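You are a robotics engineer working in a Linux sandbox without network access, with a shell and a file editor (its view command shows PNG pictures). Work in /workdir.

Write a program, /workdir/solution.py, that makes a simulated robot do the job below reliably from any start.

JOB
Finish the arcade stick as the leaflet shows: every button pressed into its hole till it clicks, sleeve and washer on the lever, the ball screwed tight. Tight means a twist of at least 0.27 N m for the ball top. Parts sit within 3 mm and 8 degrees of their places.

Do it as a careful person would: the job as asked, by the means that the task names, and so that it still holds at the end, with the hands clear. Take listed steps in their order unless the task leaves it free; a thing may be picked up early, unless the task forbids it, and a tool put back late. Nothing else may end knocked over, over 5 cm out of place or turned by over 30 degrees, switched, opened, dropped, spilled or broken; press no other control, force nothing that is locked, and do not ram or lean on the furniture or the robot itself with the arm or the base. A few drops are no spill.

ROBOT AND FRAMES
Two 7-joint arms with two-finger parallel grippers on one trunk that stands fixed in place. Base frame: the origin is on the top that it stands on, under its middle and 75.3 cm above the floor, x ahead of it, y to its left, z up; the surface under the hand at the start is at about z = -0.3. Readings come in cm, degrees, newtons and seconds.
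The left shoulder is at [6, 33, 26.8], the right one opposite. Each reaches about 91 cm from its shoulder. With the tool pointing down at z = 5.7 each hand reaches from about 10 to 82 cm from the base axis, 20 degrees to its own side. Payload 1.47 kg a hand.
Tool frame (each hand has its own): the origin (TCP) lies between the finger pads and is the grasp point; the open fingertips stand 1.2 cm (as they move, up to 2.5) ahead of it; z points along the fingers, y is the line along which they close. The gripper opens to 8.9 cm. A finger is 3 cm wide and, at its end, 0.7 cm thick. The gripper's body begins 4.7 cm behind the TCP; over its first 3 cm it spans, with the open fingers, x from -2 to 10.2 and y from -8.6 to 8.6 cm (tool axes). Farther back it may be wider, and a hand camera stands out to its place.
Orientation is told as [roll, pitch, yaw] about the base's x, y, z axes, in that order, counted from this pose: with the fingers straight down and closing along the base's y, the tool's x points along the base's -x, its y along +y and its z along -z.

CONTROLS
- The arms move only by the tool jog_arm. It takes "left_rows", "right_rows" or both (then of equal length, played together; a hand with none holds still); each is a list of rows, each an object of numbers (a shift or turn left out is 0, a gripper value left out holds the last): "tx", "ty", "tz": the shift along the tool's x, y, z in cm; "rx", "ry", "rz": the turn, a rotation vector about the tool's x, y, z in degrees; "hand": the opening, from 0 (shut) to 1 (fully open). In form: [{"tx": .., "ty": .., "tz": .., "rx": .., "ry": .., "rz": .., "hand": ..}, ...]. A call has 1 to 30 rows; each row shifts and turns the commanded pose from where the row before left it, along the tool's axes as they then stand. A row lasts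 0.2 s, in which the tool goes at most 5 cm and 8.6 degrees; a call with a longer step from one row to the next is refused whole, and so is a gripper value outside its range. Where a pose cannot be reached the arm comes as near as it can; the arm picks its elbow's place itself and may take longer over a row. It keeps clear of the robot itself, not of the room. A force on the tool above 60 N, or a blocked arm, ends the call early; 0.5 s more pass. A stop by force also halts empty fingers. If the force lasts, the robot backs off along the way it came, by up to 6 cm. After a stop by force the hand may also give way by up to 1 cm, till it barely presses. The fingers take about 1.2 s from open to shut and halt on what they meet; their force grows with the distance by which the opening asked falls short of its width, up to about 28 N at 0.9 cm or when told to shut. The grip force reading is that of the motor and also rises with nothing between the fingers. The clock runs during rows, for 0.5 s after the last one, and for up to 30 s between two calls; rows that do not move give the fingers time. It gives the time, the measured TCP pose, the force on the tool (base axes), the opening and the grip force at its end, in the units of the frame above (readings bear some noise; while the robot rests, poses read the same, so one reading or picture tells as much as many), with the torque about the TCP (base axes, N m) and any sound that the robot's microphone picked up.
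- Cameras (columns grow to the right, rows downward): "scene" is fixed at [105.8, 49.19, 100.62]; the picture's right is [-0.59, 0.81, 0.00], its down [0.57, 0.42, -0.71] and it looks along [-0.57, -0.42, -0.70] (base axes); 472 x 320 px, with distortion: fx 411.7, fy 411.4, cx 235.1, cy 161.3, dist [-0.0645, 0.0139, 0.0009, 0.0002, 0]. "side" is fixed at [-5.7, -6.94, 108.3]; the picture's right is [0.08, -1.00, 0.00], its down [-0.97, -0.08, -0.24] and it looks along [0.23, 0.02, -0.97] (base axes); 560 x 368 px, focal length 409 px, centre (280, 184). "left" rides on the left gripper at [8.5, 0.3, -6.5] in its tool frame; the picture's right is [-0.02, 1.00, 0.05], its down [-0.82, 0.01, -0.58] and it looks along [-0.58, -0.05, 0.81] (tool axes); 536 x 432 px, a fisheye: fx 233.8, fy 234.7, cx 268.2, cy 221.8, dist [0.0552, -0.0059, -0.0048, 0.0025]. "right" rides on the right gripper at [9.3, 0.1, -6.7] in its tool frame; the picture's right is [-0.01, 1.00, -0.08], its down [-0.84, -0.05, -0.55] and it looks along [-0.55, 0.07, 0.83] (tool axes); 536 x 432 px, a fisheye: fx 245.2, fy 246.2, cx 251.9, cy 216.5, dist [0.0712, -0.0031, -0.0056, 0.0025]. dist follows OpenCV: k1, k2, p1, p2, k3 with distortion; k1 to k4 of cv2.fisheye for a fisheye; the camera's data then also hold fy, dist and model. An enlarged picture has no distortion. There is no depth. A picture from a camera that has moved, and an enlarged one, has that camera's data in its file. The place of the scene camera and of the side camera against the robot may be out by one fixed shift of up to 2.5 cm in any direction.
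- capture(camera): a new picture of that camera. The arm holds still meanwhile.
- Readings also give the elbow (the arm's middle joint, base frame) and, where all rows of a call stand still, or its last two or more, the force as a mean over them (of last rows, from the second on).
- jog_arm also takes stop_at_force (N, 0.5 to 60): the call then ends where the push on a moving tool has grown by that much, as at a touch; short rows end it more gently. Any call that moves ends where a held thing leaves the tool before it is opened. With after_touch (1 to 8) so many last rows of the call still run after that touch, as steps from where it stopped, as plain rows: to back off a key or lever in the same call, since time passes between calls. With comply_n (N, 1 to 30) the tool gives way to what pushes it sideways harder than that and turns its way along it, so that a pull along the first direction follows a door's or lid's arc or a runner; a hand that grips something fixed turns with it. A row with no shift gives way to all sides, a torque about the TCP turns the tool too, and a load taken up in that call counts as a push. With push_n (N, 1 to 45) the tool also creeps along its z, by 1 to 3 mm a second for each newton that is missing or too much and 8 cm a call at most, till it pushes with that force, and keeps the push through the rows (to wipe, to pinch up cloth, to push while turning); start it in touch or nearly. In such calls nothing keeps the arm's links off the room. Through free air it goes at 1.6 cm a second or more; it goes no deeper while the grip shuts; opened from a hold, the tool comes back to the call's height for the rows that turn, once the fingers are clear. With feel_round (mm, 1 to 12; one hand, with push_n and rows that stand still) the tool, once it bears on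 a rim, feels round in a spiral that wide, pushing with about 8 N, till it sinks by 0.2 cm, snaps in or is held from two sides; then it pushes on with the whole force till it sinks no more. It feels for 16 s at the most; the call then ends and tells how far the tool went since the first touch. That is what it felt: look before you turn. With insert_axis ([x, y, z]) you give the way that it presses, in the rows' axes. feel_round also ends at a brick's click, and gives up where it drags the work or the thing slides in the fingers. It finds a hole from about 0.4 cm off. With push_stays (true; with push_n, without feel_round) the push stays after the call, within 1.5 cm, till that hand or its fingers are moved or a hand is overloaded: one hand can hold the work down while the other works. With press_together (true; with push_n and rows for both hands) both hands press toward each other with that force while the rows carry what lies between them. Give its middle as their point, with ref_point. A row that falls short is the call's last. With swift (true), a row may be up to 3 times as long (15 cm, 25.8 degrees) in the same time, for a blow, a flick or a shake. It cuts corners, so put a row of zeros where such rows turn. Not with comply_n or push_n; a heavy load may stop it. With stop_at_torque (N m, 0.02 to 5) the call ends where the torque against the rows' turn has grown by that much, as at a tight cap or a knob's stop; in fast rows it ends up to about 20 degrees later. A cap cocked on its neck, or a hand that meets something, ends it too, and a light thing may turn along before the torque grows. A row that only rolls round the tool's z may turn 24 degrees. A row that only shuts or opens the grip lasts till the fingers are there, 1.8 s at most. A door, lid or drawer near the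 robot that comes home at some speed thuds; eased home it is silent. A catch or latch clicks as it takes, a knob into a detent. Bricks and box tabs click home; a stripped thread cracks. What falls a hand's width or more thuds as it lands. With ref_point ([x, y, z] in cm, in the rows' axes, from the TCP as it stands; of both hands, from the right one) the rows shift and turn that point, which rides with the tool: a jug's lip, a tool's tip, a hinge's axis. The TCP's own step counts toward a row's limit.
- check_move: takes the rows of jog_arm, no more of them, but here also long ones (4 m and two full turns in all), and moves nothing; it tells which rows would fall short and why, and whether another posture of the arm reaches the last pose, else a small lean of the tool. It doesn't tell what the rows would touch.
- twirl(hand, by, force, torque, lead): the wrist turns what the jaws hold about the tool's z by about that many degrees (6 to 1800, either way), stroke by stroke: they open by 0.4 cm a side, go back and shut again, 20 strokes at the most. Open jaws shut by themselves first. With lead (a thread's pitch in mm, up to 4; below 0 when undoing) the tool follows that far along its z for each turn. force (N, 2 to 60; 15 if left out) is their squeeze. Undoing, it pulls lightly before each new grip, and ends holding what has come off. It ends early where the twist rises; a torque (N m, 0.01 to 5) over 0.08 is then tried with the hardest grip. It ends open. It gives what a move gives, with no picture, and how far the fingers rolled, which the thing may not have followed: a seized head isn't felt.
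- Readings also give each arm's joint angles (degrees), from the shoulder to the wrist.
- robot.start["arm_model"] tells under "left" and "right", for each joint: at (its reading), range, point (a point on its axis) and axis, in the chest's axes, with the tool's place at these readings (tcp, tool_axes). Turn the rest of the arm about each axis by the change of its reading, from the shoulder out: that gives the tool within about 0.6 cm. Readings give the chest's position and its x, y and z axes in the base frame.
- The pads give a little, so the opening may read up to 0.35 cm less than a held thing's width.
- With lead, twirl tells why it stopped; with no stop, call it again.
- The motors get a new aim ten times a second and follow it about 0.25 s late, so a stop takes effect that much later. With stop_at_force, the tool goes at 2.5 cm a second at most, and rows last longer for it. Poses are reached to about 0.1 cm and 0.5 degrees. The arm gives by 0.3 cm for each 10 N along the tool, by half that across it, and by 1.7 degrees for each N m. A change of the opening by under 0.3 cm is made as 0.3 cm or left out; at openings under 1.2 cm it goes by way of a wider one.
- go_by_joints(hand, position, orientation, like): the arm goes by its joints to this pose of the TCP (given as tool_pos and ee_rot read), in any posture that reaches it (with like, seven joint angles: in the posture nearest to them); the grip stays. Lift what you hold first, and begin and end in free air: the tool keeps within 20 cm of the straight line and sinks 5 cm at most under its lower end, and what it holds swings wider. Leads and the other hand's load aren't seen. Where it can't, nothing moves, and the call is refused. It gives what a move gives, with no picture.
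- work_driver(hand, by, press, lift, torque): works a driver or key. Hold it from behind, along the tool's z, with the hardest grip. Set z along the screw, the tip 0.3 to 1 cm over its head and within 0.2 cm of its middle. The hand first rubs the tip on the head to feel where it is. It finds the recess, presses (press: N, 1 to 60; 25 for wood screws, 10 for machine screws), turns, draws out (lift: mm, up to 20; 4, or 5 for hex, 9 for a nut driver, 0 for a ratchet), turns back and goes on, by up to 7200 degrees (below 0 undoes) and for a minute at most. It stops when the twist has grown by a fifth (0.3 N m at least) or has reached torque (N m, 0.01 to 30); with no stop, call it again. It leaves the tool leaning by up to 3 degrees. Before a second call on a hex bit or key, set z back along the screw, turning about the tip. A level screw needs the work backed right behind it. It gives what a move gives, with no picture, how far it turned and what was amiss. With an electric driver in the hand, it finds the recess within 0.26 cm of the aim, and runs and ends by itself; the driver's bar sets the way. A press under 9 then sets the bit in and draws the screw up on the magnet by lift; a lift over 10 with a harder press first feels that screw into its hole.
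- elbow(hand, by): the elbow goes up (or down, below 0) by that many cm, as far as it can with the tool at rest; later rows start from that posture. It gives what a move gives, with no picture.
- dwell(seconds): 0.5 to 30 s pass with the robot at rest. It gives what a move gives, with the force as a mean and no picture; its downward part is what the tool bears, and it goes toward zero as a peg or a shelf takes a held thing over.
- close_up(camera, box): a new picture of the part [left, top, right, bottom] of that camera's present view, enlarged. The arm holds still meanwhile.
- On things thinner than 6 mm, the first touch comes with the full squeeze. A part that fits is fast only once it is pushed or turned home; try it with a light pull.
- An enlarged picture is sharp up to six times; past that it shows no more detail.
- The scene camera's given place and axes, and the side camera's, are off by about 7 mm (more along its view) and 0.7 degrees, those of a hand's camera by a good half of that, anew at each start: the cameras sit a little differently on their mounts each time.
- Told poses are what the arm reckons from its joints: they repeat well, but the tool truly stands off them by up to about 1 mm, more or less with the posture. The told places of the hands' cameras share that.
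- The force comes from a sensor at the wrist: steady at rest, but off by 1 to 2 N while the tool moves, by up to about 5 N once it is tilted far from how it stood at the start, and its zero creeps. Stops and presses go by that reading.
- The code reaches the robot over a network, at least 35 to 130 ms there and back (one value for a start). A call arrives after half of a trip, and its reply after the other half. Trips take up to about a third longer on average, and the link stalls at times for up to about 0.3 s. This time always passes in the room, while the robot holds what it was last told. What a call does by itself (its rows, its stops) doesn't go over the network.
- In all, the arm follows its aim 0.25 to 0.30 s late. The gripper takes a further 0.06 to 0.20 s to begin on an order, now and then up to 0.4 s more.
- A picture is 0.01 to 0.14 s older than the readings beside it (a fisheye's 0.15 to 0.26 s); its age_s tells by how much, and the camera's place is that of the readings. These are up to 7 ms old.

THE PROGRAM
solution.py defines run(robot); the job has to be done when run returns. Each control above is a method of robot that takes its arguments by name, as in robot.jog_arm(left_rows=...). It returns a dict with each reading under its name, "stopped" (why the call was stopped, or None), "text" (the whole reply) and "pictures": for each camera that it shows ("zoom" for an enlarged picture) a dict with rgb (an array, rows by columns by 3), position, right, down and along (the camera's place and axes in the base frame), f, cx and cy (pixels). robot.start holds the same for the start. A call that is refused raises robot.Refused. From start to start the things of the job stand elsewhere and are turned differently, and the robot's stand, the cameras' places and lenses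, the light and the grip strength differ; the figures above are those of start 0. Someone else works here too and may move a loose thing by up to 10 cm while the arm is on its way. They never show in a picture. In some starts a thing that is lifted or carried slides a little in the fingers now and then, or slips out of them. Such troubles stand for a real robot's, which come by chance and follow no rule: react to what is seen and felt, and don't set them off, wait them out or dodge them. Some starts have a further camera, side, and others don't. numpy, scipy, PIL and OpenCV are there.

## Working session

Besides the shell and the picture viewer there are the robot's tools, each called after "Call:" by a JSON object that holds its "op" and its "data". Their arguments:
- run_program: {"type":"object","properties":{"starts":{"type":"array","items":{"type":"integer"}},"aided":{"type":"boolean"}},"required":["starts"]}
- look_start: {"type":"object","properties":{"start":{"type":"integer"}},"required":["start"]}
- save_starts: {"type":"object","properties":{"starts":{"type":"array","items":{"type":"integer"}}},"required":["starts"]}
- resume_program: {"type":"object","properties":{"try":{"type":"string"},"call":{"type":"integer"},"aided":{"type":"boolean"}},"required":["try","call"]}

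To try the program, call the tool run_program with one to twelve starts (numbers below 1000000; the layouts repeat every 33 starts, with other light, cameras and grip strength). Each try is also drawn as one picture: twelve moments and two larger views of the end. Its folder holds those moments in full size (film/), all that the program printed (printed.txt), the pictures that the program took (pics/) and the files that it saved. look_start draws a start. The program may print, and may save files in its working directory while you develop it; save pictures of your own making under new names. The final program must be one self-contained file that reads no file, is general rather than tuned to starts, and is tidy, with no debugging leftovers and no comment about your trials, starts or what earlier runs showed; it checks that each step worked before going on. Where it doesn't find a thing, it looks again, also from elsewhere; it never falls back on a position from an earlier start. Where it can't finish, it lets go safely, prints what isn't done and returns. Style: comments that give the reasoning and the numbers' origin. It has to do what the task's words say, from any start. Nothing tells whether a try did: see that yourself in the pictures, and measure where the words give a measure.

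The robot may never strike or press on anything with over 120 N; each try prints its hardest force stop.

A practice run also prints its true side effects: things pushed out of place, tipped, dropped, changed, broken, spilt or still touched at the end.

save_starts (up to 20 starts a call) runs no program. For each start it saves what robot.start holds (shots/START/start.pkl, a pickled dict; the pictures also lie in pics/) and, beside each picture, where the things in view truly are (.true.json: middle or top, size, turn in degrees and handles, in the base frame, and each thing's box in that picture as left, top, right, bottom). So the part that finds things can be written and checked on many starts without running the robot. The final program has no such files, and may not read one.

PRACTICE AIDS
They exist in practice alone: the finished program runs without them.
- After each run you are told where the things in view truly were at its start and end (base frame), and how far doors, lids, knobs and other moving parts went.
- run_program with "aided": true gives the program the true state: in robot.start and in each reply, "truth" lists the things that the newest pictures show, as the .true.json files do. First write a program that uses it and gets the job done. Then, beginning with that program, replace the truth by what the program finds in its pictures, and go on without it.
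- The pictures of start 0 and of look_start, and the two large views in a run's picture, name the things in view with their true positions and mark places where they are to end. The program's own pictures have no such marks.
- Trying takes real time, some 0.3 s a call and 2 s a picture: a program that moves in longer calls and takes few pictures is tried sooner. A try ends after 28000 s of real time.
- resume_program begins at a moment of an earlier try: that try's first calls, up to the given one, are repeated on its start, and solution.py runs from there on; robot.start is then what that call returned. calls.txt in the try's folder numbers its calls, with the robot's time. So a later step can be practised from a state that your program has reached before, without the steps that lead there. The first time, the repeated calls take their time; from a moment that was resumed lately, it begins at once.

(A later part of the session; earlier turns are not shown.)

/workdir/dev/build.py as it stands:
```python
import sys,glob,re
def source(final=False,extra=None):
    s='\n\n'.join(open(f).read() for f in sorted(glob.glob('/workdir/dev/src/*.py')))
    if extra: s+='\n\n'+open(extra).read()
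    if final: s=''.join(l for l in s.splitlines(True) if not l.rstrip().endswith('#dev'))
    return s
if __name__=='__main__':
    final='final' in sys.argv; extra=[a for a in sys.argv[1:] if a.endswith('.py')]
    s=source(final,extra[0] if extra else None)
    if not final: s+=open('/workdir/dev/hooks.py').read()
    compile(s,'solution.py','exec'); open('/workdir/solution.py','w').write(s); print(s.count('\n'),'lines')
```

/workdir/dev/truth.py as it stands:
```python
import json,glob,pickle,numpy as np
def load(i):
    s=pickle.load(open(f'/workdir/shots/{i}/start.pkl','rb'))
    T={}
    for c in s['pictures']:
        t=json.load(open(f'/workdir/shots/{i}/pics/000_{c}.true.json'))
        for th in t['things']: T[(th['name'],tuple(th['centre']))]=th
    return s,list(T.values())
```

```bash
cd /workdir; cat dev/src/h_room.py dev/src/i_survey.py
```

```text
# ------------------------------------------------------------------------------------ free space

HEADROOM = 29  # the leaflet, 27 high, is the tallest thing on the bench


class Box:
    def __init__(self, middle, axes, half):
        self.middle, self.axes, self.half = np.array(middle), axes, np.array(half)

    def distance(self, points):
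        over = np.abs((points - self.middle) @ self.axes) - self.half
        return norm(np.maximum(over, 0)) + np.minimum(over.max(axis=-1), 0)


class Drum:
    def __init__(self, middle, axis, radius, height):
        self.middle, self.axis, self.half = np.array(middle), axis, np.array([radius, height / 2])

    def distance(self, points):
        offset = points - self.middle
        along = offset @ self.axis
        out = np.sqrt(np.maximum(np.einsum('...i,...i', offset, offset) - along * along, 0))
        a, b = out - self.half[0], np.abs(along) - self.half[1]
        return np.hypot(np.maximum(a, 0), np.maximum(b, 0)) + np.minimum(np.maximum(a, b), 0)


class Room:
    """What stands in the arms' way, and ways round it."""

    def __init__(self, arms):
        self.arms = arms
        self.table = 0.0
        # The robot's own stand: a pole between the arms and a plate under each.
        self.fixtures = [Drum((-3, 0, 50), UP, 3.5, 100), Drum((2, 0, 4), UP, 7, 10)]
        self.fixtures += [Box(arm.shoulder * (1, 1, 0) - UP, np.eye(3), (8.3, 8.3, 1)) for arm in arms]
        self.things = []   # whatever has solids(): the mat, the case, the leaflet and the parts
        self.clutter = None  # points on everything else, once the bench has been seen
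        self.random = np.random.default_rng(0)

    def add_clutter(self, points):
        """Takes whatever the points lie on to be solid right down to the table."""
        columns = np.vstack([points - drop * UP for drop in np.arange(0, HEADROOM, 1.5)])
        known = [] if self.clutter is None else [self.clutter.data]
        self.clutter = cKDTree(np.vstack([columns[columns[:, 2] > self.table], *known]))

    def add(self, thing):
        """Adds a thing in place of its points, which matching spreads up to 1.5 cm round it."""
        points = self.clutter.data
        away = np.min([solid.distance(points) for solid in thing.solids()], axis=0)
        self.clutter = cKDTree(points[away > 1.7])
        self.things.append(thing)

    def distance(self, points, skip=(), floor=True):
        """How far the points are from the nearest thing; exact up to 10 cm."""
        nearest = points[..., 2] - self.table if floor else np.full(points.shape[:-1], 10.0)
        low, high = points.reshape(-1, 3).min(axis=0), points.reshape(-1, 3).max(axis=0)
        solids = [s for thing in self.things if thing not in skip for s in thing.solids()]
        for solid in self.fixtures + solids:
            if norm(solid.middle - np.clip(solid.middle, low, high)) < norm(solid.half) + 10:
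                nearest = np.minimum(nearest, solid.distance(points))
        if self.clutter is not None:
            nearest = np.minimum(nearest, self.clutter.query(points, distance_upper_bound=10)[0])
        return nearest

    def gaps(self, arm, joints, hand, skip=()):
        """For each posture: the gap of each ball of the hand, and the least gap of the arm.

        Things in skip are left out, and an arm in it counts as parked.
        """
        position, axes = arm.forward(joints)
        links = arm.arm_balls(joints)
        middles = np.concatenate([position[:, None] + rotate(axes[:, None], hand[:, :3]), links], 1)
        radii, count = np.append(hand[:, 3], ARM_BALLS[:, 4]), len(hand)
        gaps = np.full(middles.shape[:2], 10.0)
        for some in (slice(count), slice(count + COLUMN, None)):
            gaps[:, some] = self.distance(middles[:, some], skip) - radii[some]
        if self.clutter is None:
            gaps[:, :count] = np.minimum(gaps, middles[..., 2] - radii - HEADROOM)[:, :count]
        # The robot stops short of itself, so 1.5 cm more is kept from its own parts.
        link = np.append(np.full(count, 7), ARM_BALLS[:, 0])
        others = [(link >= 3, ball[:3], ball[3]) for other in self.arms if other is not arm
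                  for ball in other.balls(other in skip) if ball[3] > 1.35]
        own = [(link >= max(ball[0] + 3, 5), links[:, i, None], ball[4])
               for i, ball in enumerate(ARM_BALLS) if ball[0] <= 4]
        for some, middle, radius in others + own:
            apart = norm(middles[:, some] - middle) - radii[some] - radius - 1.5
            gaps[:, some] = np.minimum(gaps[:, some], apart)
        # The robot picks the elbow's place itself, so the arm's links are given 1 cm of doubt.
        return gaps[:, :count], gaps[:, count:].min(axis=1) - 1

    def gap(self, arm, joints):
        """The least gap of the arm, the hand and its load in each posture of a way."""
        hand = arm.hand_balls(arm.opening)
        if arm.hold:
            shape = arm.hold.shape
            hand = np.vstack([hand, [*arm.hold.middle, np.hypot(shape.radii, shape.heights).max()]])
        of_hand, of_arm = self.gaps(arm, joints, hand)
        # Someone may have moved a part, so the table counts as 2.5 cm higher everywhere.
        position, axes = arm.forward(joints)
        over = position[:, 2:] + axes[:, 2] @ hand[:, :3].T - hand[:, 3] - self.table - 2.5
        return np.minimum(np.minimum(of_hand, over).min(axis=1), of_arm)

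    def free_shoulders(self, leaflet, doubt):
        """Lets each joint 1 turn as far as it can without the housing meeting the leaflet."""
        firsts, housing = np.arange(-120, 121, 2.0), slice(COLUMN - 3, COLUMN)
        for arm in self.arms:
            balls = arm.arm_balls(firsts[:, None] * np.eye(7)[0])[:, housing]
            gaps = (leaflet.solids()[0].distance(balls) - ARM_BALLS[housing, 4]).min(axis=1) - doubt
            # Where it can't get past, it stays 1 cm away, on the side where it is.
            barred = firsts[(gaps < 1) & (gaps.min() < 0)]
            arm.sweep = firsts[[0, -1]]
            if len(barred) and arm.joints[0] > barred.min():
                arm.sweep[0] = barred.max()
            elif len(barred):
                arm.sweep[1] = barred.min()
            _log('sweep', arm.name, arm.joints[0], arm.sweep, gaps.min(), firsts[gaps.argmin()])  #dev

    def waypoints(self, arm, start, goal):
        """Postures to go by: over both ends and between them, and some scattered round those."""
        position, axes = arm.forward(np.linspace(start, goal, 5))
        rises = np.array([3, 7, 13, 21, 31])[:, None, None] * UP
        position = (position + rises).reshape(-1, 3)
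        axes = np.tile(axes, (len(rises), 1, 1))
        level = axes_from(-UP, axes[..., 1])
        scatter = self.random.normal(0, (8, 8, 2), (2,) + position.shape)
        joints, slack = arm.inverse(np.vstack([position, *(position + scatter)]),
                                    np.vstack([axes, axes, level]))
        joints = joints[slack > 8]
        return joints[self.gap(arm, joints) > 1] if len(joints) else joints

    def route(self, arm, goal):
        """The postures to pass, each straight in the joints from the last, or None."""
        start = arm.joints
        ends = np.array([start, goal])
        end_places, end_gaps = arm.forward(ends)[0], self.gap(arm, ends)

        def free(a, b):
            joints = np.linspace(a, b, int(np.max(np.abs(b - a) / (2, 2, 3, 2, 4, 4, 7))) + 2)
            # 2 cm is kept from everything, except that the ends may lie in tighter spots.
            away = norm(arm.forward(joints)[0][:, None] - end_places)
            wanted = np.minimum((end_gaps - 0.2 + 0.15 * away).min(axis=1), 2)
            return np.all(self.gap(arm, joints) >= wanted)

        if free(start, goal):
            return [goal]
        nodes = np.vstack([ends, self.waypoints(arm, start, goal)])
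        cost = np.abs((nodes[:, None] - nodes) * (1, 1, 1, 1, 1, 1, 0.5)).max(axis=2) + 15
        if arm.hold:  # what is carried low has no far way to fall
            height = arm.forward(nodes)[0][:, 2] - self.table
            cost *= np.maximum(height[:, None] + height, 1)
        cost[0, 1] = cost[1, 0] = 0
        checked = set()
        while True:  # take the cheapest path, strike out its first blocked leg, and try again
            towards = dijkstra(cost, indices=1, return_predecessors=True)[1]
            if towards[0] < 0:
                return None
            path = [0]
            while path[-1] != 1:
                a, b = path[-1], towards[path[-1]]
                if (a, b) not in checked and not free(nodes[a], nodes[b]):
                    cost[a, b] = cost[b, a] = 0
                    break
                checked.add((a, b))
                path.append(b)
            else:
                return list(nodes[path[1:]])

    def travel(self, arm, goal):
        """Takes the arm to a posture: by its joints, or along rows if it is near or that fails."""
        route = self.route(arm, goal) or self.route(arm, goal)  # its waypoints are drawn anew
        if route is None:
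            raise Trouble(f'no free way for the {arm.name} arm')
        poses, start = [], arm.joints
        for posture in route:
            if poses or np.abs(posture - start).max() < 12 or not arm.swing(posture):
                position, axes = arm.forward(np.linspace(start, posture, 50))
                turns = turn_vector(axes[:-1].transpose(0, 2, 1) @ axes[1:])
                rows = np.maximum(norm(np.diff(position, axis=0)) / ROW_SHIFT, norm(turns) / ROW_TURN)
                steps = np.linspace(start, posture, int(50 * rows.max()) + 2)[1:]
                poses += zip(*arm.forward(steps))
            start = posture
        arm.follow(poses or [arm.forward(goal)])

    def make_way(self, arm=None):
        """Parks the arms, all but the given one."""
        for other in self.arms:
            if other is not arm and norm(other.position - other.forward(other.parked)[0]) > 2:
                self.travel(other, other.parked)
# ------------------------------------------------------------------------------------ looking

KIT = {'small button': 4, 'large button': 8, 'sleeve': 1, 'washer': 1, 'ball': 1}
# Where each hand's camera stands to see its half of the bench.  Places count from the case, away
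# from the robot and to the hand's side: (eye, what it looks at, heading of the picture's width).
# Calibration needs the differing headings and leans.
STATIONS = [((-16, 6), (-6, 2), 0), ((-12, 22), (-3, 12), 90), ((0, 31), (0, 21), 270),
            ((20, 25), (17, 23), 180), ((21, 7), (10, 3), 180)]
# From close by, rightly posed outlines score 0.65 to 0.95 and wrong ones under 0.45.  From far off
# the two ranges meet, so a part that scores under SURE_FIT there gets a closer look.
GOOD_FIT, SURE_FIT = 0.5, 0.62


class Bench:
    """What is known of the bench, and the looking that finds it out."""

    def __init__(self, robot):
        readings = dict(robot.start, clicks=0)
        self.robot = robot
        self.arms = [Arm(robot, name, readings) for name in ('left', 'right')]
        self.room, self.case = Room(self.arms), Case()
        self.mat = self.leaflet = self.shapes = self.colours = None

    @property
    def parts(self):
        return [thing for thing in self.room.things if isinstance(thing, Part)]

    @property
    def missing(self):
        """The shapes of which some part is neither in its seat nor known to lie somewhere."""
        known = [part.shape.name for part in self.parts + self.case.fitted]
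        return [self.shapes[name] for name, count in KIT.items() if known.count(name) < count]

    def look(self, arm, place=None, radius=None):
        """A picture from where the hand is: whole, or enlarged round a place."""
        picture = None
        if place is not None:
            camera = Camera(arm)
            rim = circle(0, radius, 12)[0]
            pixels = camera.project(place + np.vstack([rim, 2.5 * unit(rim) @ camera.rows]))
            low, high = np.clip([pixels.min(axis=0), pixels.max(axis=0)], 0, camera.size).astype(int)
            if min(high - low) > 12:
                box = [*low.tolist(), *high.tolist()]
                picture = self.robot.close_up(camera=arm.name, box=box)['pictures']['zoom']
        if picture is None:
            picture = self.robot.capture(camera=arm.name)['pictures'][arm.name]
        return View(arm, picture, np.vstack([each.balls() for each in self.arms]))

    def stand(self, arm, *view):
        """Points the arm's camera, with the other arm out of the way."""
        self.room.make_way(arm)
        return self.point_camera(arm, *view)

    def point_camera(self, arm, eye, target, width=None, shift=np.zeros(3)):
        """Brings the camera to eye, or as near as it can, looking at target; False if it can't.

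        The picture's width gets the given heading, and there is room for a shift from there.
        """
        out, headings = across(eye - arm.shoulder, UP), np.arange(0, 360, 15.0)
        for give in range(0, 26, 5):
            place = eye + unit(out) * (np.clip(norm(out), 22 + give, 76 - give) - norm(out))
            place[2] = max(eye[2], min(eye[2] + give, 47))
            axes = axes_from(target - place, heading(headings)) @ axes_from(arm.gaze, heading(90)).T
            position, free = place - axes @ arm.eye, True
            for end in (position + shift, position):
                joints, slack = arm.inverse(end, axes)
                free = free & (slack > 12) & (self.room.gap(arm, joints) > 2)
            if width is None:
                effort = np.abs(joints - arm.joints).max(axis=1)
            else:
                effort = angle(heading(headings), heading(width))
            if free.any():
                self.room.travel(arm, joints[free][effort[free].argmin()])
                return True
        return False

    def tiles(self, arm, middles):
        """Enlarged pictures of those patches of the table that the camera sees steeply."""
        camera = Camera(arm)
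        mask = camera.open_pixels(arm.balls())
        return [self.look(arm, middle, 13.5) for middle in middles
                if angle(camera.eye - middle, UP) < 39 and sample(mask, camera.project(middle)) > 0]

    def nearest_arm(self, place):
        return min(self.arms, key=lambda arm: abs(norm(across(place - arm.shoulder, UP)) - 40))

    def find_case(self, first=()):
        """Looks down from high up, from one place after another, till the case shows."""
        for x, y in (*first, (45, 0), (45, 25), (45, -25), (65, 0), (25, 0), (25, 55), (25, -55)):
            below = np.array([x, y, 0.0])
            arm = self.nearest_arm(below)
            if self.stand(arm, below + 55 * UP, below):
                view = self.look(arm)
                if self.case.search([view], view.eye, (50, 50)):
                    return arm
        raise Trouble('the case is not in sight')

    def glance(self):
        """Looks for the leaflet from where the hands get with their shoulders still."""
        for play, x, ahead in ((0, 40, -20), (0, 25, 25), (20, 45, -10), (40, 45, 10)):
            eye, pairs = np.array([x, 0, 58.0]), []
            for arm in self.arms:
                arm.sweep = arm.sweep + (-play, play)
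            for arm in sorted(self.arms, key=lambda arm: abs(arm.joints[0] - 45)):
                shifts = 6 * np.array([heading(-45.0 * arm.side), heading(45.0 * arm.side)])
                if not pairs and self.stand(arm, eye, eye + (ahead, 0, -48), 90, shifts[0]):
                    views, first = [self.look(arm)], arm.position
                    for shift in shifts:
                        arm.glide(first + shift)
                        views.append(self.look(arm))
                    pairs = list(itertools.combinations(views, 2))
            with contextlib.suppress(Trouble):
                return Leaflet(standing_points(pairs, 0), 0, self.room.random)
        raise Trouble('the leaflet is not in sight')

    def tour(self, twist):
        """Takes both cameras round the stations; returns stereo pairs and enlarged views."""
        middle = self.case.middle * (1, 1, 0)
        outward = angle_about(UP, heading(0), middle) + twist
        frame = turn(outward * UP)[:, :2]
        middles = [middle + frame @ (a, b) for a in (-20, 0, 20) for b in (-33, -11, 11, 33)]
        pairs, views = [], []
        for arm in self.arms:
            for count, (eye, target, width) in enumerate(STATIONS):
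                eye, target = (middle + frame @ np.multiply(p, (1, arm.side)) for p in (eye, target))
                shift = 8 * heading(outward + 45 + 90 * count)
                if self.stand(arm, eye - shift / 2 + 48 * UP, target, outward + width, shift):
                    first = self.look(arm)
                    if first.shows(self.case.at(HOLES)).mean() > 0.7:
                        views.append(self.look(arm, self.case.middle, 14.5))
                    arm.glide(arm.position + shift)
                    pairs.append((first, self.look(arm)))
                    views += self.tiles(arm, middles)
        return pairs, views

    def get_ready(self):
        """Lifts and opens the hands, and finds out how far the shoulders may turn."""
        for arm in self.arms:
            arm.glide(np.append(arm.position[:2], max(arm.position[2], HEADROOM + 11)))
            if arm.opening < FULL_OPENING - 1:
                arm.set_opening(FULL_OPENING)
        self.room.free_shoulders(self.glance(), 2.5)  # a glance may be that far off

    def survey(self, twist):
        """Finds the case, the mat, the leaflet and the parts, and calibrates the cameras."""
        self.find_case()
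        self.understand(*self.tour(twist))

    def understand(self, pairs, views):
        room, case = self.room, self.case
        of_case = [view for view in views if view.shows(case.at(HOLES)).mean() > 0.5]
        if len({view.arm for view in of_case}) < 2:
            raise Trouble('the case did not show to both cameras')
        score = case.fit(of_case, (1.2, 1, 0.6, 0.3, 0.15, 0.1), (2, 2, 1, 5, 0.05), self.arms)
        _log('calibrated', len(of_case), score, case.middle, case.scale, *[a.lens_fix for a in self.arms])  #dev
        if score < GOOD_FIT:
            raise Trouble('the views of the case do not agree')
        wide = [view for pair in pairs for view in pair]
        for view in wide + views:
            view.correct(view.arm.lens_fix)
        room.table = case.foot - MAT_THICKNESS * case.scale
        cloud = standing_points(pairs, room.table)
        self.mat, self.leaflet = Mat(wide + views, case), Leaflet(cloud, room.table, room.random)
        self.colours = self.leaflet.read_colours(views)
        self.shapes, self.far_views = kit_shapes(case.scale), of_case
        room.free_shoulders(self.leaflet, 0)
        room.things, room.clutter = [], None
        room.add_clutter(cloud[room.distance(cloud) > 1.7])
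        for thing in (self.mat, case, self.leaflet):
            room.add(thing)
        self.collect(views, case.middle, 52, SURE_FIT)

    def views_of(self, views, place):
        """Up to eight of the sharpest views that have a free sight of the place."""
        def in_sight(view):
            line = place + np.arange(2, 30)[:, None] * unit(view.eye - place)
            return all(thing.solids()[0].distance(line).min() > 0.3 for thing in (self.case, self.leaflet))

        views = [view for view in views if view.shows(circle(place, 1.5, 8)[0]).mean() > 0.7 and in_sight(view)]
        return sorted(views, key=lambda view: -view.detail(place))[:8]

    def levels(self, place):
        """The heights that something at this place may rest on."""
        on_case, on_mat = self.case.inset(place), self.mat.inset(place)
        return ([self.case.middle[2]] * bool(on_case > -1) + [self.room.table] * bool(on_mat < 1 > on_case)
                + [self.case.foot] * bool(on_mat > -1.5 and on_case < 1))

    def settle(self, part):
        """Puts a part that is nearly upright, or nearly on a level, exactly so."""
        if part.shape.two_way and part.tilt > 90:
            part.axis = -part.axis
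        if part.tilt < 7:
            part.axis = UP
        for level in self.levels(part.middle):
            if abs(level + part.shape.depth(part.axis) - part.middle[2]) < 0.35:
                part.middle = np.append(part.middle[:2], level + part.shape.depth(part.axis))

    def best_pose(self, spot, shape, effort):
        """The best-fitting pose of a shape at a spot: upright, at effort 1 lying, at 2 any."""
        levels = self.levels(spot.place)
        if shape.kind == 'washer' or effort == 2:  # the washer comes on a peg; others may lean on things
            levels = [*levels, *(max(levels) + np.array([0.55, 1.15]))]
        if effort == 0 or shape.kind == 'ball':
            axes = directions([0], 10)
        elif effort == 1:
            axes = directions([LYING[shape.kind]], 10)
        else:
            axes = directions(np.arange(0, 91 if shape.two_way else 181, 15), 15)
        parts = [Part(shape, spot.place + shape.depth(axis) * UP, axis) for axis in axes]
        shifts = [grid((level - spot.place[2]) * UP, np.eye(3), (1, 1), 0.2) for level in levels]
        guesses = spot.guesses(parts, shifts, 1 + 2 * effort)
        return max(guesses, key=lambda part: part.fit(spot.views, (0.3, 0.2, 0.15)))

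    def is_taken(self, place, margin):
        """Whether a known part lies within the margin of that place, as seen from above."""
        return any(norm(across(place - part.middle, UP)) < part.shape.radius + margin
                   for part in self.parts + self.case.fitted)

    def find_spots(self, views, middle, half):
        """The round things in a square that are no known part, clearest first."""
        found, rises = [], np.array([0.6, 1.3, 2.0, 2.8])
        for level, on_case in ((self.room.table, False), (self.case.middle[2] - 0.5, True)):
            centre, size = (self.case.middle, 15) if on_case and half > 15 else (middle, half)
            places, scores = round_spots(views, centre, (size, size), level + rises)
            found += [(score, place) for place, score in zip(places, scores)
                      if (self.case.inset(place) > 0) == on_case and not self.is_taken(place, 0.5)
                      and self.leaflet.solids()[0].distance(place) > 0.2]
        found = [(self.views_of(views, place), place, score)
                 for score, place in sorted(found, key=lambda spot: -spot[0])[:110]]
        return [Spot(*spot) for spot in found if len(spot[0]) > 1]

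    def find_parts(self, spots, sure):
        """Adds the missing parts that are surely at some spots; gives the other fits, best first."""
        doubtful = []
        for effort in range(3):
            fits, free = [], [spot for spot in spots if not self.is_taken(spot.place, 0.5)]
            for rank, spot in enumerate(free[:(100, 100, 25)[effort]]):
                # Only the sleeve is faint enough to be among the weak spots.
                rivals = [self.best_pose(spot, shape, effort) for shape in self.missing
                          if shape.kind == 'sleeve' or rank < (50, 30, 20)[effort]]
                scores = sorted([0] + [part.score for part in rivals])
                fits += [(part, spot, part.score - scores[-2]) for part in rivals if part.score > 0.38]
            for part, spot, lead in sorted(fits, key=lambda fit: -fit[0].score):
                if part.shape not in self.missing or self.is_taken(part.middle, 0.3):
                    continue
                part.colour = part.seen_colour(spot.views)
                if self.is_hole(part, spot.views):
                    continue
                if part.score < sure or lead < 0.05:
                    doubtful.append(part)
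                    _log('   not', effort, part.shape.name, part.middle, part.tilt, part.score)  #dev
                    continue
                if part.shape.kind == 'ball':
                    part.find_thread(spot.views)
                self.settle(part)
                self.room.add(part)
                _log('found', effort, part.shape.name, part.middle, part.tilt, part.score, round(lead, 2), part.colour.round())  #dev
        return sorted(doubtful, key=lambda part: -part.score)

    def is_hole(self, part, views):
        """A hole in the panel has a part's outline, but only the washer is as dark as the panel."""
        if self.case.inset(part.middle) < -0.5 or part.shape.kind == 'washer':
            return False
        panel = self.case.at(rectangle(0, CASE_HALF - 0.7, 1)[0])
        return part.colour.max() < 1.3 * median_colour(views, [panel] * len(views)).max()

    def collect(self, views, middle, half, sure):
        """Finds the missing parts in a square, with a closer look at up to six doubtful ones."""
        spots, visited = self.find_spots(views, middle, half), []
        doubtful = self.find_parts(spots, sure)
        # The other small round things on the mat are its pegs, 1.3 cm high.
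        pegs = [np.append(spot.place[:2], self.case.foot + 1.3) for spot in spots
                if spot.roundness > 20 and not self.is_taken(spot.place, 1.3)
                and self.mat.inset(spot.place) > 1.5 and self.case.inset(spot.place) < -1.5]
        self.room.add_clutter(np.reshape(pegs, (-1, 3)))
        for guess in doubtful:
            new = all(norm(guess.middle - place) > 3 for place in visited) and len(visited) < 6
            if new and guess.shape in self.missing and not self.is_taken(guess.middle, 0.3):
                visited.append(guess.middle)
                _log('CLOSER', guess.shape.name, guess.middle, guess.score)  #dev
                near = [self.look(arm, guess.middle, 5) for arm in self.go_round(guess.middle, 23, 0)]
                self.find_parts(self.find_spots(near, guess.middle, 3), GOOD_FIT + 0.05)

    def go_round(self, place, height, twist):
        """Brings a camera to three sides of a place, that high over it; yields its arm at each."""
        arm = self.nearest_arm(place)
        for way in heading(twist + np.array([0, 120, 240])):
            if self.stand(arm, place + 12 * way + height * UP, place):
                yield arm

    def search(self, lost):
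        """Looks for a part that isn't where it was thought: close by, then farther out."""
        near = np.append(lost.middle[:2], self.room.table)
        for half, twist in ((15, 0), (32, 60)):
            middles = [near] if half < 20 else grid(near, np.eye(3), (20, 20), 20).reshape(-1, 3)
            views = [self.tiles(arm, middles) for arm in self.go_round(near, 20 + half, twist)]
            self.collect(sum(views, []), near, half, SURE_FIT)
            if lost.shape not in self.missing:
                break

    def take_stock(self, twist):
        """Finds the case and all loose parts afresh, and is stricter about them than before."""
        self.find_case()
        views = self.tour(twist)[1]
        self.case.fit([view for view in views if view.shows(self.case.at(HOLES)).mean() > 0.5],
                      (1, 0.6, 0.3, 0.15), (2, 2, 0.05, 5, 1e-6))
        self.room.things = [self.mat, self.case, self.leaflet]
        self.collect(views, self.case.middle, 52, SURE_FIT + 0.05)

    def recalibrate(self, views, panel):
        """Refines the cameras' mounts by near views of the case and its panel's felt height."""
        rise = panel - self.case.middle[2]
        for thing in self.room.things:
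            thing.middle = thing.middle + rise * UP
        self.room.table += rise
        score = self.case.fit(self.far_views + views, (0.6, 0.3, 0.15, 0.1), (1, 1, 1e-4, 2, 0.02), self.arms)
        _log('recalibrated', rise, score, self.case.middle, 100 * self.case.scale, *[a.lens_fix for a in self.arms])  #dev
```

```bash
cd /workdir; for s in 110 104 88 58 34 74; do d=runs/015_start$s; echo "== $s"; grep -E 'TROUBLE|NO PLAN|REPLAN|SLID|PUT|Error|CLOSER|SHOWN|press False|twirl|lowered 0\.|  <' $d/log.txt | cut -c1-170 | head -24; grep -c 'press True' $d/log.txt; done; cat dev/hooks.py | head -80
```

```text
== 110
[358] lowered 0.2 0.68 [-0.05, 0.05, 0.84] [-0.8, -0.8, 1.6]
[360] lowered 0.35 0.68 [0.06, -0.16, 0.26] [-2.5, -7.8, 4.1]
[362] lowered 0.2 0.68 [0.04, -0.09, -0.03] [-1.5, -7.7, 2.8]
[479] lowered 0.2 0.68 [-0.02, 0.03, -0.07] [-1.5, 2.0, 1.8]
[511] lowered 0.2 0.68 [0.01, -0.04, 0.13] [-3.2, -0.8, 1.3]
[563] lowered 0.2 2.25 [0.11, 0.07, 1.31] [-0.2, -0.2, 0.4]
[565] lowered 0.35 2.25 [0.04, 0.14, 0.05] [-0.1, 4.2, 1.3]
[572]   < go_by_joints 835.1  ['the left upper arm leant on something, up to 25 N']
[573]   < jog_arm 836.4  ['the left upper arm leant on something, up to 24 N']
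[575]   < jog_arm 838.1  ['the left upper arm leant on something, up to 33 N', 'hardest press of base, trunk or arm so far: 33 N']
[576]   < jog_arm 841.1  ['the left upper arm leant on something, up to 48 N', 'hardest press of base, trunk or arm so far: 48 N']
[577]   < jog_arm 842.6  ['the left upper arm leant on something, up to 47 N', 'hardest press of base, trunk or arm so far: 48 N']
[578]   < jog_arm 844.5  ['the left upper arm leant on something, up to 46 N', 'hardest press of base, trunk or arm so far: 48 N']
[579]   < go_by_joints 846.5  ['the left upper arm leant on something, up to 20 N', 'hardest press of base, trunk or arm so far: 48 N']
[580]   < jog_arm 847.8  ['hardest press of base, trunk or arm so far: 48 N']
[583]   < jog_arm 849.8  ['hardest press of base, trunk or arm so far: 48 N']
[584]   < jog_arm 851.2  ['hardest press of base, trunk or arm so far: 48 N']
[585]   < jog_arm 853.3  ['hardest press of base, trunk or arm so far: 48 N']
[586]   < twirl 884.8  ['hardest press of base, trunk or arm so far: 48 N']
[587]   < jog_arm 886.1  ['hardest press of base, trunk or arm so far: 48 N']
[588]   < jog_arm 888.0  ['hardest press of base, trunk or arm so far: 48 N']
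[590]   < jog_arm 889.5  ['hardest press of base, trunk or arm so far: 48 N']
[591]   < go_by_joints 890.9  ['hardest press of base, trunk or arm so far: 48 N']
[592]   < jog_arm 892.2  ['hardest press of base, trunk or arm so far: 48 N']
12
== 104
[150] CLOSER ball [35.93, 45.63, 1.49] 0.62
[196] PUT [55.18, -4.35, 2.03] 84.0 10.42
[214] PUT [55.18, -4.35, 2.09] 0.0 12.26
[238] lowered 0.2 0.68 [-0.01, 0.02, 0.01] [-2.4, 1.3, 1.4]
[298] lowered 0.2 0.68 [0.02, 0.06, 0.05] [-0.9, -0.2, 0.9]
[368] REPLAN
[378] PUT [56.88, -11.14, 2.32] 84.0 7.85
[398] PUT [56.88, -11.14, 2.11] 0.0 10.38
[613] lowered 0.2 2.91 [0.01, 0.07, 0.02] [0.3, 0.1, 0.1]
[663] twirl None 720.0 -0.24
[664]   < twirl 1076.5 the twist at the wrist rose to the torque asked for []
[664] twirl the twist at the wrist rose to the torque asked for 41.0 -0.22
12
== 88
[191] lowered 0.2 0.72 [-0.02, 0.0, 0.12] [-2.9, 1.1, 1.1]
[216] SLID ERR [0.08, 0.01, -0.21] tilt 1/1
[326] TROUBLE upper button 2 it is no longer where it was seen
[407] lowered 0.2 0.72 [0.01, -0.01, 0.03] [-0.7, -2.1, 0.4]
[499] lowered 0.2 0.72 [-0.0, -0.02, 0.1] [-2.5, -2.3, 1.6]
[590] PUT [54.3, -11.08, 2.81] 57.0 14.13
[611] SHOWN not 0.87 ERR [-0.01, -0.18, -0.08] tilt 42/42
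[614] SHOWN 0.85 7.61 ERR [0.01, -0.16, -0.03] tilt 51/45
[619] PUT [54.3, -11.08, 2.69] 0.0 3.66
[642] SHOWN not 0.96 ERR [0.01, 0.11, 0.0] tilt 59/58
[645] SHOWN 0.95 2.59 ERR [0.04, 0.1, -0.01] tilt 61/60
[668] twirl None 720.0 -0.29
[669]   < twirl 1102.5 the twist at the wrist rose to the torque asked for []
[669] twirl the twist at the wrist rose to the torque asked for 674.0 -0.41
12
== 58
[184] lowered 0.2 0.71 [-0.0, 0.01, 0.02] [0.2, -0.2, 0.1]
[225] TROUBLE small button 3 it is no longer where it was seen
[238]   < jog_arm 259.7  ['the left upper arm leant on something, up to 7 N']
[239]   < jog_arm 262.8  ['the left upper arm leant on something, up to 25 N']
[240]   < jog_arm 264.2  ['the left upper arm leant on something, up to 25 N']
[241]   < jog_arm 266.0  ['the left upper arm leant on something, up to 25 N']
[276] lowered 0.2 0.71 [0.03, 0.07, 0.05] [-0.1, -0.7, 0.1]
[361] lowered 0.2 0.71 [-0.01, 0.04, 0.01] [0.7, -0.5, 1.0]
[521] lowered 0.2 3.03 [-0.06, 0.01, -0.01] [0.3, -0.1, -0.3]
[544]   < go_by_joints 738.3  ['the left upper arm leant on something, up to 22 N']
[545]   < jog_arm 739.5  ['the left upper arm leant on something, up to 23 N']
[547]   < jog_arm 740.9  ['the left upper arm leant on something, up to 31 N', 'hardest press of base, trunk or arm so far: 31 N']
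[548]   < jog_arm 744.1  ['the left upper arm leant on something, up to 52 N', 'hardest press of base, trunk or arm so far: 52 N']
[549]   < jog_arm 745.9  ['the left upper arm leant on something, up to 52 N', 'hardest press of base, trunk or arm so far: 52 N']
[550]   < jog_arm 747.7  ['the left upper arm leant on something, up to 51 N', 'hardest press of base, trunk or arm so far: 52 N']
[551]   < jog_arm 751.9  ['the left upper arm leant on something, up to 23 N', 'hardest press of base, trunk or arm so far: 52 N']
[552] PUT [48.76, -16.85, 2.42] 0.0 0.71
[553]   < jog_arm 753.6  ['hardest press of base, trunk or arm so far: 52 N']
[554]   < jog_arm 756.5  ['hardest press of base, trunk or arm so far: 52 N']
[555]   < jog_arm 758.9  ['hardest press of base, trunk or arm so far: 52 N']
[556]   < jog_arm 760.1  ['hardest press of base, trunk or arm so far: 52 N']
[557]   < jog_arm 761.9  ['hardest press of base, trunk or arm so far: 52 N']
[559]   < go_by_joints 765.7  ['hardest press of base, trunk or arm so far: 52 N']
[560]   < jog_arm 766.9  ['hardest press of base, trunk or arm so far: 52 N']
12
== 34
[151] TROUBLE the views of the case do not agree
[289] CLOSER sleeve [26.61, 37.51, 1.26] 0.61
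[519] PUT [55.28, 1.22, 1.68] 0.0 11.16
[721] twirl None 720.0 -0.39
[722]   < twirl 1005.9 the twist at the wrist rose to the torque asked for []
[722] twirl the twist at the wrist rose to the torque asked for 294.0 -0.35
12
== 74
[212] PUT [55.86, -2.22, 1.71] 0.0 15.48
[231] PUT [52.01, -10.41, 1.71] 0.0 6.04
[332] REPLAN
[342] SLID ERR [0.01, -0.09, 0.02] tilt 94/94
[342] PUT [55.86, -2.22, 1.87] 84.0 0.12
[359] PUT [55.86, -2.22, 1.65] 0.0 10.01
[555] lowered 0.2 0.71 [-0.05, 0.0, 0.03] [0.5, 0.2, -0.6]
[635] lowered 0.2 2.35 [0.01, 0.01, 0.93] [0.3, 0.2, 0.4]
[637] lowered 0.35 2.35 [-0.04, 0.01, 0.79] [0.1, 0.5, 0.6]
[639] lowered 0.2 2.35 [-0.0, -0.01, 0.78] [0.0, 0.3, 0.6]
[641] SLID ERR [1.25, 0.01, -0.04] tilt 48/35
[646] SLID ERR [1.2, -0.04, -1.21] tilt 8/21
[652]   < jog_arm 942.3 stopped in row 4 (right hand): the held thing left the tool; the commanded pose is now the measured one []
[652] lowered 0.2 1.63 [0.05, -0.04, 0.21] [-0.4, 0.8, -1.3]
[652] TROUBLE washer it is not in the fingers
[663] NO PLAN washer [37.1, -31.06, 4.95] 0.0
[793] CLOSER washer [37.13, -31.08, 5.02] 0.64
[802] NO PLAN washer [37.16, -31.08, 5.01] 0.0
[802] TROUBLE washer no hand can take it
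[802] NO PLAN washer [37.16, -31.08, 5.01] 0.0
[932] CLOSER washer [37.1, -31.02, 4.88] 0.64
[941] NO PLAN washer [37.15, -31.06, 5.01] 0.0
[941] TROUBLE washer no hand can take it
[941] NO PLAN washer [37.15, -31.06, 5.01] 0.0
12


# ---- dev hooks
import pickle as _pk, time as _tm, traceback as _tb
_run = run
_LOG = open('log.txt', 'w')
def _log(*a):
    print('[%d]' % len(_Rec.calls), *[np.round(np.float64(x), 2).tolist() if isinstance(x, (np.ndarray, float, np.floating)) else x for x in a], file=_LOG, flush=True)
def _true(part, axes=np.eye(3)):
    T = [t for t in (_Rec.truth or []) if part.shape.name.split()[0] in t['name']]
    if not T: return ''
    t = min(T, key=lambda t: norm(part.middle - t['centre']))
    return 'ERR %s tilt %.0f/%d' % (np.round((part.middle - t['centre']) @ axes, 2).tolist(), part.tilt, t['tilt'])
def _dump(job):
    b = job.bench
    _pk.dump(dict(case=(b.case.middle, b.case.axes, b.case.scale), mat=b.mat.__dict__, leaf=b.leaflet.__dict__, col=b.colours, table=b.room.table, cl=b.room.clutter.data,
                  parts=[(p.shape.name, p.middle, p.axis, p.colour) for p in b.parts], filled=[s.name for s in b.case.filled], sweep=[a.sweep for a in b.arms], fix=[a.lens_fix for a in b.arms],
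                  readings={k: v for k, v in b.arms[0].readings.items() if k.startswith(('left_', 'right_'))}), open('state%d.pkl' % len(_Rec.calls), 'wb'))
class _Rec:
    calls = []; truth = {}
    def __init__(s, robot):
        s._r = robot; s.start = robot.start; s.Refused = robot.Refused; s._f = open('rec.pkl', 'wb')
        _pk.dump({k: v for k, v in robot.start.items() if k != 'pictures'}, s._f); _Rec.truth = robot.start.get('truth')
    def __getattr__(s, name):
        def call(**k):
            t = _tm.time(); where = [f.name for f in _tb.extract_stack()[-9:-1]]
            try: r = getattr(s._r, name)(**k)
            except s.Refused as e:
                _Rec.calls.append(name); _pk.dump((name, k, str(e), 0, where), s._f); _log('REFUSED', name, str(e)[:150]); raise
            _Rec.calls.append(name)
            if len(_Rec.calls) > 1500: raise RuntimeError('too many calls')
            d = dict(r); d['pictures'] = {c: dict(p, rgb=cv2.imencode('.png', p['rgb'], [cv2.IMWRITE_PNG_COMPRESSION, 1])[1]) for c, p in r.get('pictures', {}).items()}
            _pk.dump((name, k, d, _tm.time() - t, where), s._f); s._f.flush()
            if r.get('truth'): _Rec.truth = r['truth']
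            extra = [l for l in r['text'].split('\n') if name not in ('capture', 'close_up') and not l.startswith(('left_', 'right_', 'chest', 'time_s', 'stopped', 'left joints', 'right joints', 'fingers', 'strokes')) and l != 'heard: snap']
            if extra or (r.get('stopped') and 'as was asked' not in r['stopped']): _log('  <', name, r.get('time_s'), (r.get('stopped') or '')[:120], extra)
            return r
        return call
def run(robot):
    t = _tm.time(); c = _tm.process_time()
    try: _run(_Rec(robot))
    except Exception: _log(_tb.format_exc()); print('CRASH', _tb.format_exc()[-300:])
    _log('real', _tm.time() - t, 'cpu', _tm.process_time() - c)
```

```bash
cd /workdir; cat dev/lib.py; grep -l 'leant' runs/*/log.txt; for f in $(grep -l 'leant' runs/*/log.txt); do echo $f; grep leant $f | cut -c1-120 | awk 'NR<=3'; done
```

```text
import sys,time,pickle,glob,os; sys.path.insert(0,'/workdir/dev')
import build,linecache
from truth import load; from mont import mont
def module(extra=None):
    src=build.source(extra=extra); fn='/tmp/sol_%d.py'%os.getpid(); linecache.cache[fn]=(len(src),None,src.splitlines(True),fn); return compile(src,fn,'exec')
exec(module(os.environ.get('EXTRA')))
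np.set_printoptions(precision=2,suppress=True,linewidth=170)
VERB=[True]
def _log(*a):
    if VERB[0]: print(*[np.round(np.float64(x),2).tolist() if isinstance(x,(np.ndarray,float,np.floating)) else x for x in a])
class Mock:
    class Refused(Exception): pass
    def __init__(s,i):
        s.start,T=load(i); s.start['truth']=T; s.st=dict(s.start); s.A={n:Arm(s,n,s.st) for n in('left','right')}; s.n=[]
    def capture(s,camera): return s.start
    def close_up(s,camera,box): s.n.append('z'); return None
    def put(s,n,q):
        p,R=s.A[n].forward(q); s.st[n+'_tool_pos']=p; s.st[n+'_ee_rot']=Rotation.from_matrix(R@FINGERS_DOWN).as_euler('xyz',degrees=True); s.st[n+'_joint angles']=q
        return dict(s.st,stopped=None,text='')
    def go_by_joints(s,hand,position,orientation,like): s.n.append('g'); return s.put(hand,np.array(like))
    def jog_arm(s,**k):
        n='left' if 'left_rows' in k else 'right'; a=s.A[n]; p,R=a.position,a.axes; s.n.append('j')
        for w in k[n+'_rows']:
            p=p+R@[w.get(x,0) for x in('tx','ty','tz')]; R=R@turn([w.get(x,0) for x in('rx','ry','rz')])
            if 'hand' in w: s.st[n+'_grip_width']=w['hand']*8.9
        return s.put(n,a.inverse(p,R)[0])
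def records(d):
    f=open(d+'/rec.pkl','rb'); start=pickle.load(f); L=[]
    try:
        while True: L.append(pickle.load(f))
    except (EOFError,pickle.UnpicklingError): pass
    return start,L
def decode(r): return dict(r,pictures={c:dict(p,rgb=cv2.imdecode(p['rgb'],1)) for c,p in r['pictures'].items()})
def rundir(n): return sorted(glob.glob(f'/workdir/runs/*_start{n}'))[-1] if not os.path.isdir(str(n)) else n
def recorded(d,keep=lambda i:True):
    start,L=records(rundir(d)); st=dict(start)
    class R:
        def capture(s,camera): return decode([l for l in L if l[0]=='capture' and l[1]['camera']==camera][0][2])
    R.start=start; A={n:Arm(R(),n,st) for n in('left','right')}; V=[]
    for i,(name,k,r,dt,where) in enumerate(L):
        if isinstance(r,str): continue
        if name in('capture','close_up'):
            if i<2 or not keep(i+1): continue
            v=View(A[k['camera']],list(decode(r)['pictures'].values())[0],np.vstack([a.balls() for a in A.values()])); v.call=i+1; v.truth=r.get('truth'); v.where=where; v.tool=v.arm.position,v.arm.axes,v.arm.opening; V.append(v)
        else: st.update(r)
    return start,list(A.values()),V
def bgr(v,gain=1): return np.clip(v.image[...,::-1]/16.*gain,0,255).astype('u1').copy()
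def dots(im,uv,col=(0,255,0),r=1,k=1):
    for u in uv.reshape(-1,2):
        if np.abs(u).max()<5000: cv2.circle(im,(int(((u[0]+.5)*k-.5)*16),int(((u[1]+.5)*k-.5)*16)),int(r*16),col,-1,cv2.LINE_AA,4)
    return im
def kind(t):
    n=t['name']; return 'small' if 'small' in n else 'large' if 'large' in n else 'sleeve' if 'sleeve' in n else 'washer' if 'washer' in n else 'ball' if 'ball' in n else 'case'
def crop(v,p,parts=(),half=2.6,px=200,gain=1.2):
    fr=axes_from(p-v.eye,-UP+1e-3); st=2*half/px; g=grid(p,fr,(half,half),st); im=np.clip(v.colours(g)[...,::-1]*gain,0,255).astype('u1').copy(); im[~v.shows(g),1]//=2
    for q in parts:
        P=q.middle+q.shape.outline_from(v.eye-q.middle,q.axis)[0]; r=(P-v.eye)@fr; dots(im,r[:,:2]/r[:,2:]*norm(p-v.eye)/st+g.shape[0]//2,(255,255,0),.8)
    return im
def _true(*a): return ''
def _dump(*a): pass
runs/014_start90/log.txt
runs/015_start110/log.txt
runs/015_start58/log.txt
runs/014_start90/log.txt
[80]   < go_by_joints 66.6  ['the left upper arm leant on something, up to 6 N']
runs/015_start110/log.txt
[572]   < go_by_joints 835.1  ['the left upper arm leant on something, up to 25 N']
[573]   < jog_arm 836.4  ['the left upper arm leant on something, up to 24 N']
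[575]   < jog_arm 838.1  ['the left upper arm leant on something, up to 33 N', 'hardest press of base, trunk or arm so f
runs/015_start58/log.txt
[238]   < jog_arm 259.7  ['the left upper arm leant on something, up to 7 N']
[239]   < jog_arm 262.8  ['the left upper arm leant on something, up to 25 N']
[240]   < jog_arm 264.2  ['the left upper arm leant on something, up to 25 N']
```

```bash
cd /workdir; ls runs/015_start110 runs/015_start110/film | head -40; tail -5 runs/015_start110/printed.txt
```

```text
runs/015_start110:
calls.txt
film
film.png
log.txt
pics
printed.txt
rec.pkl
solution.py
state171.pkl

runs/015_start110/film:
00_0s.png
01_44s.png
02_70s.png
03_124s.png
04_179s.png
05_225s.png
06_314s.png
07_387s.png
08_533s.png
09_730s.png
10_814s.png
11_978s.png
The arcade stick is finished.
```

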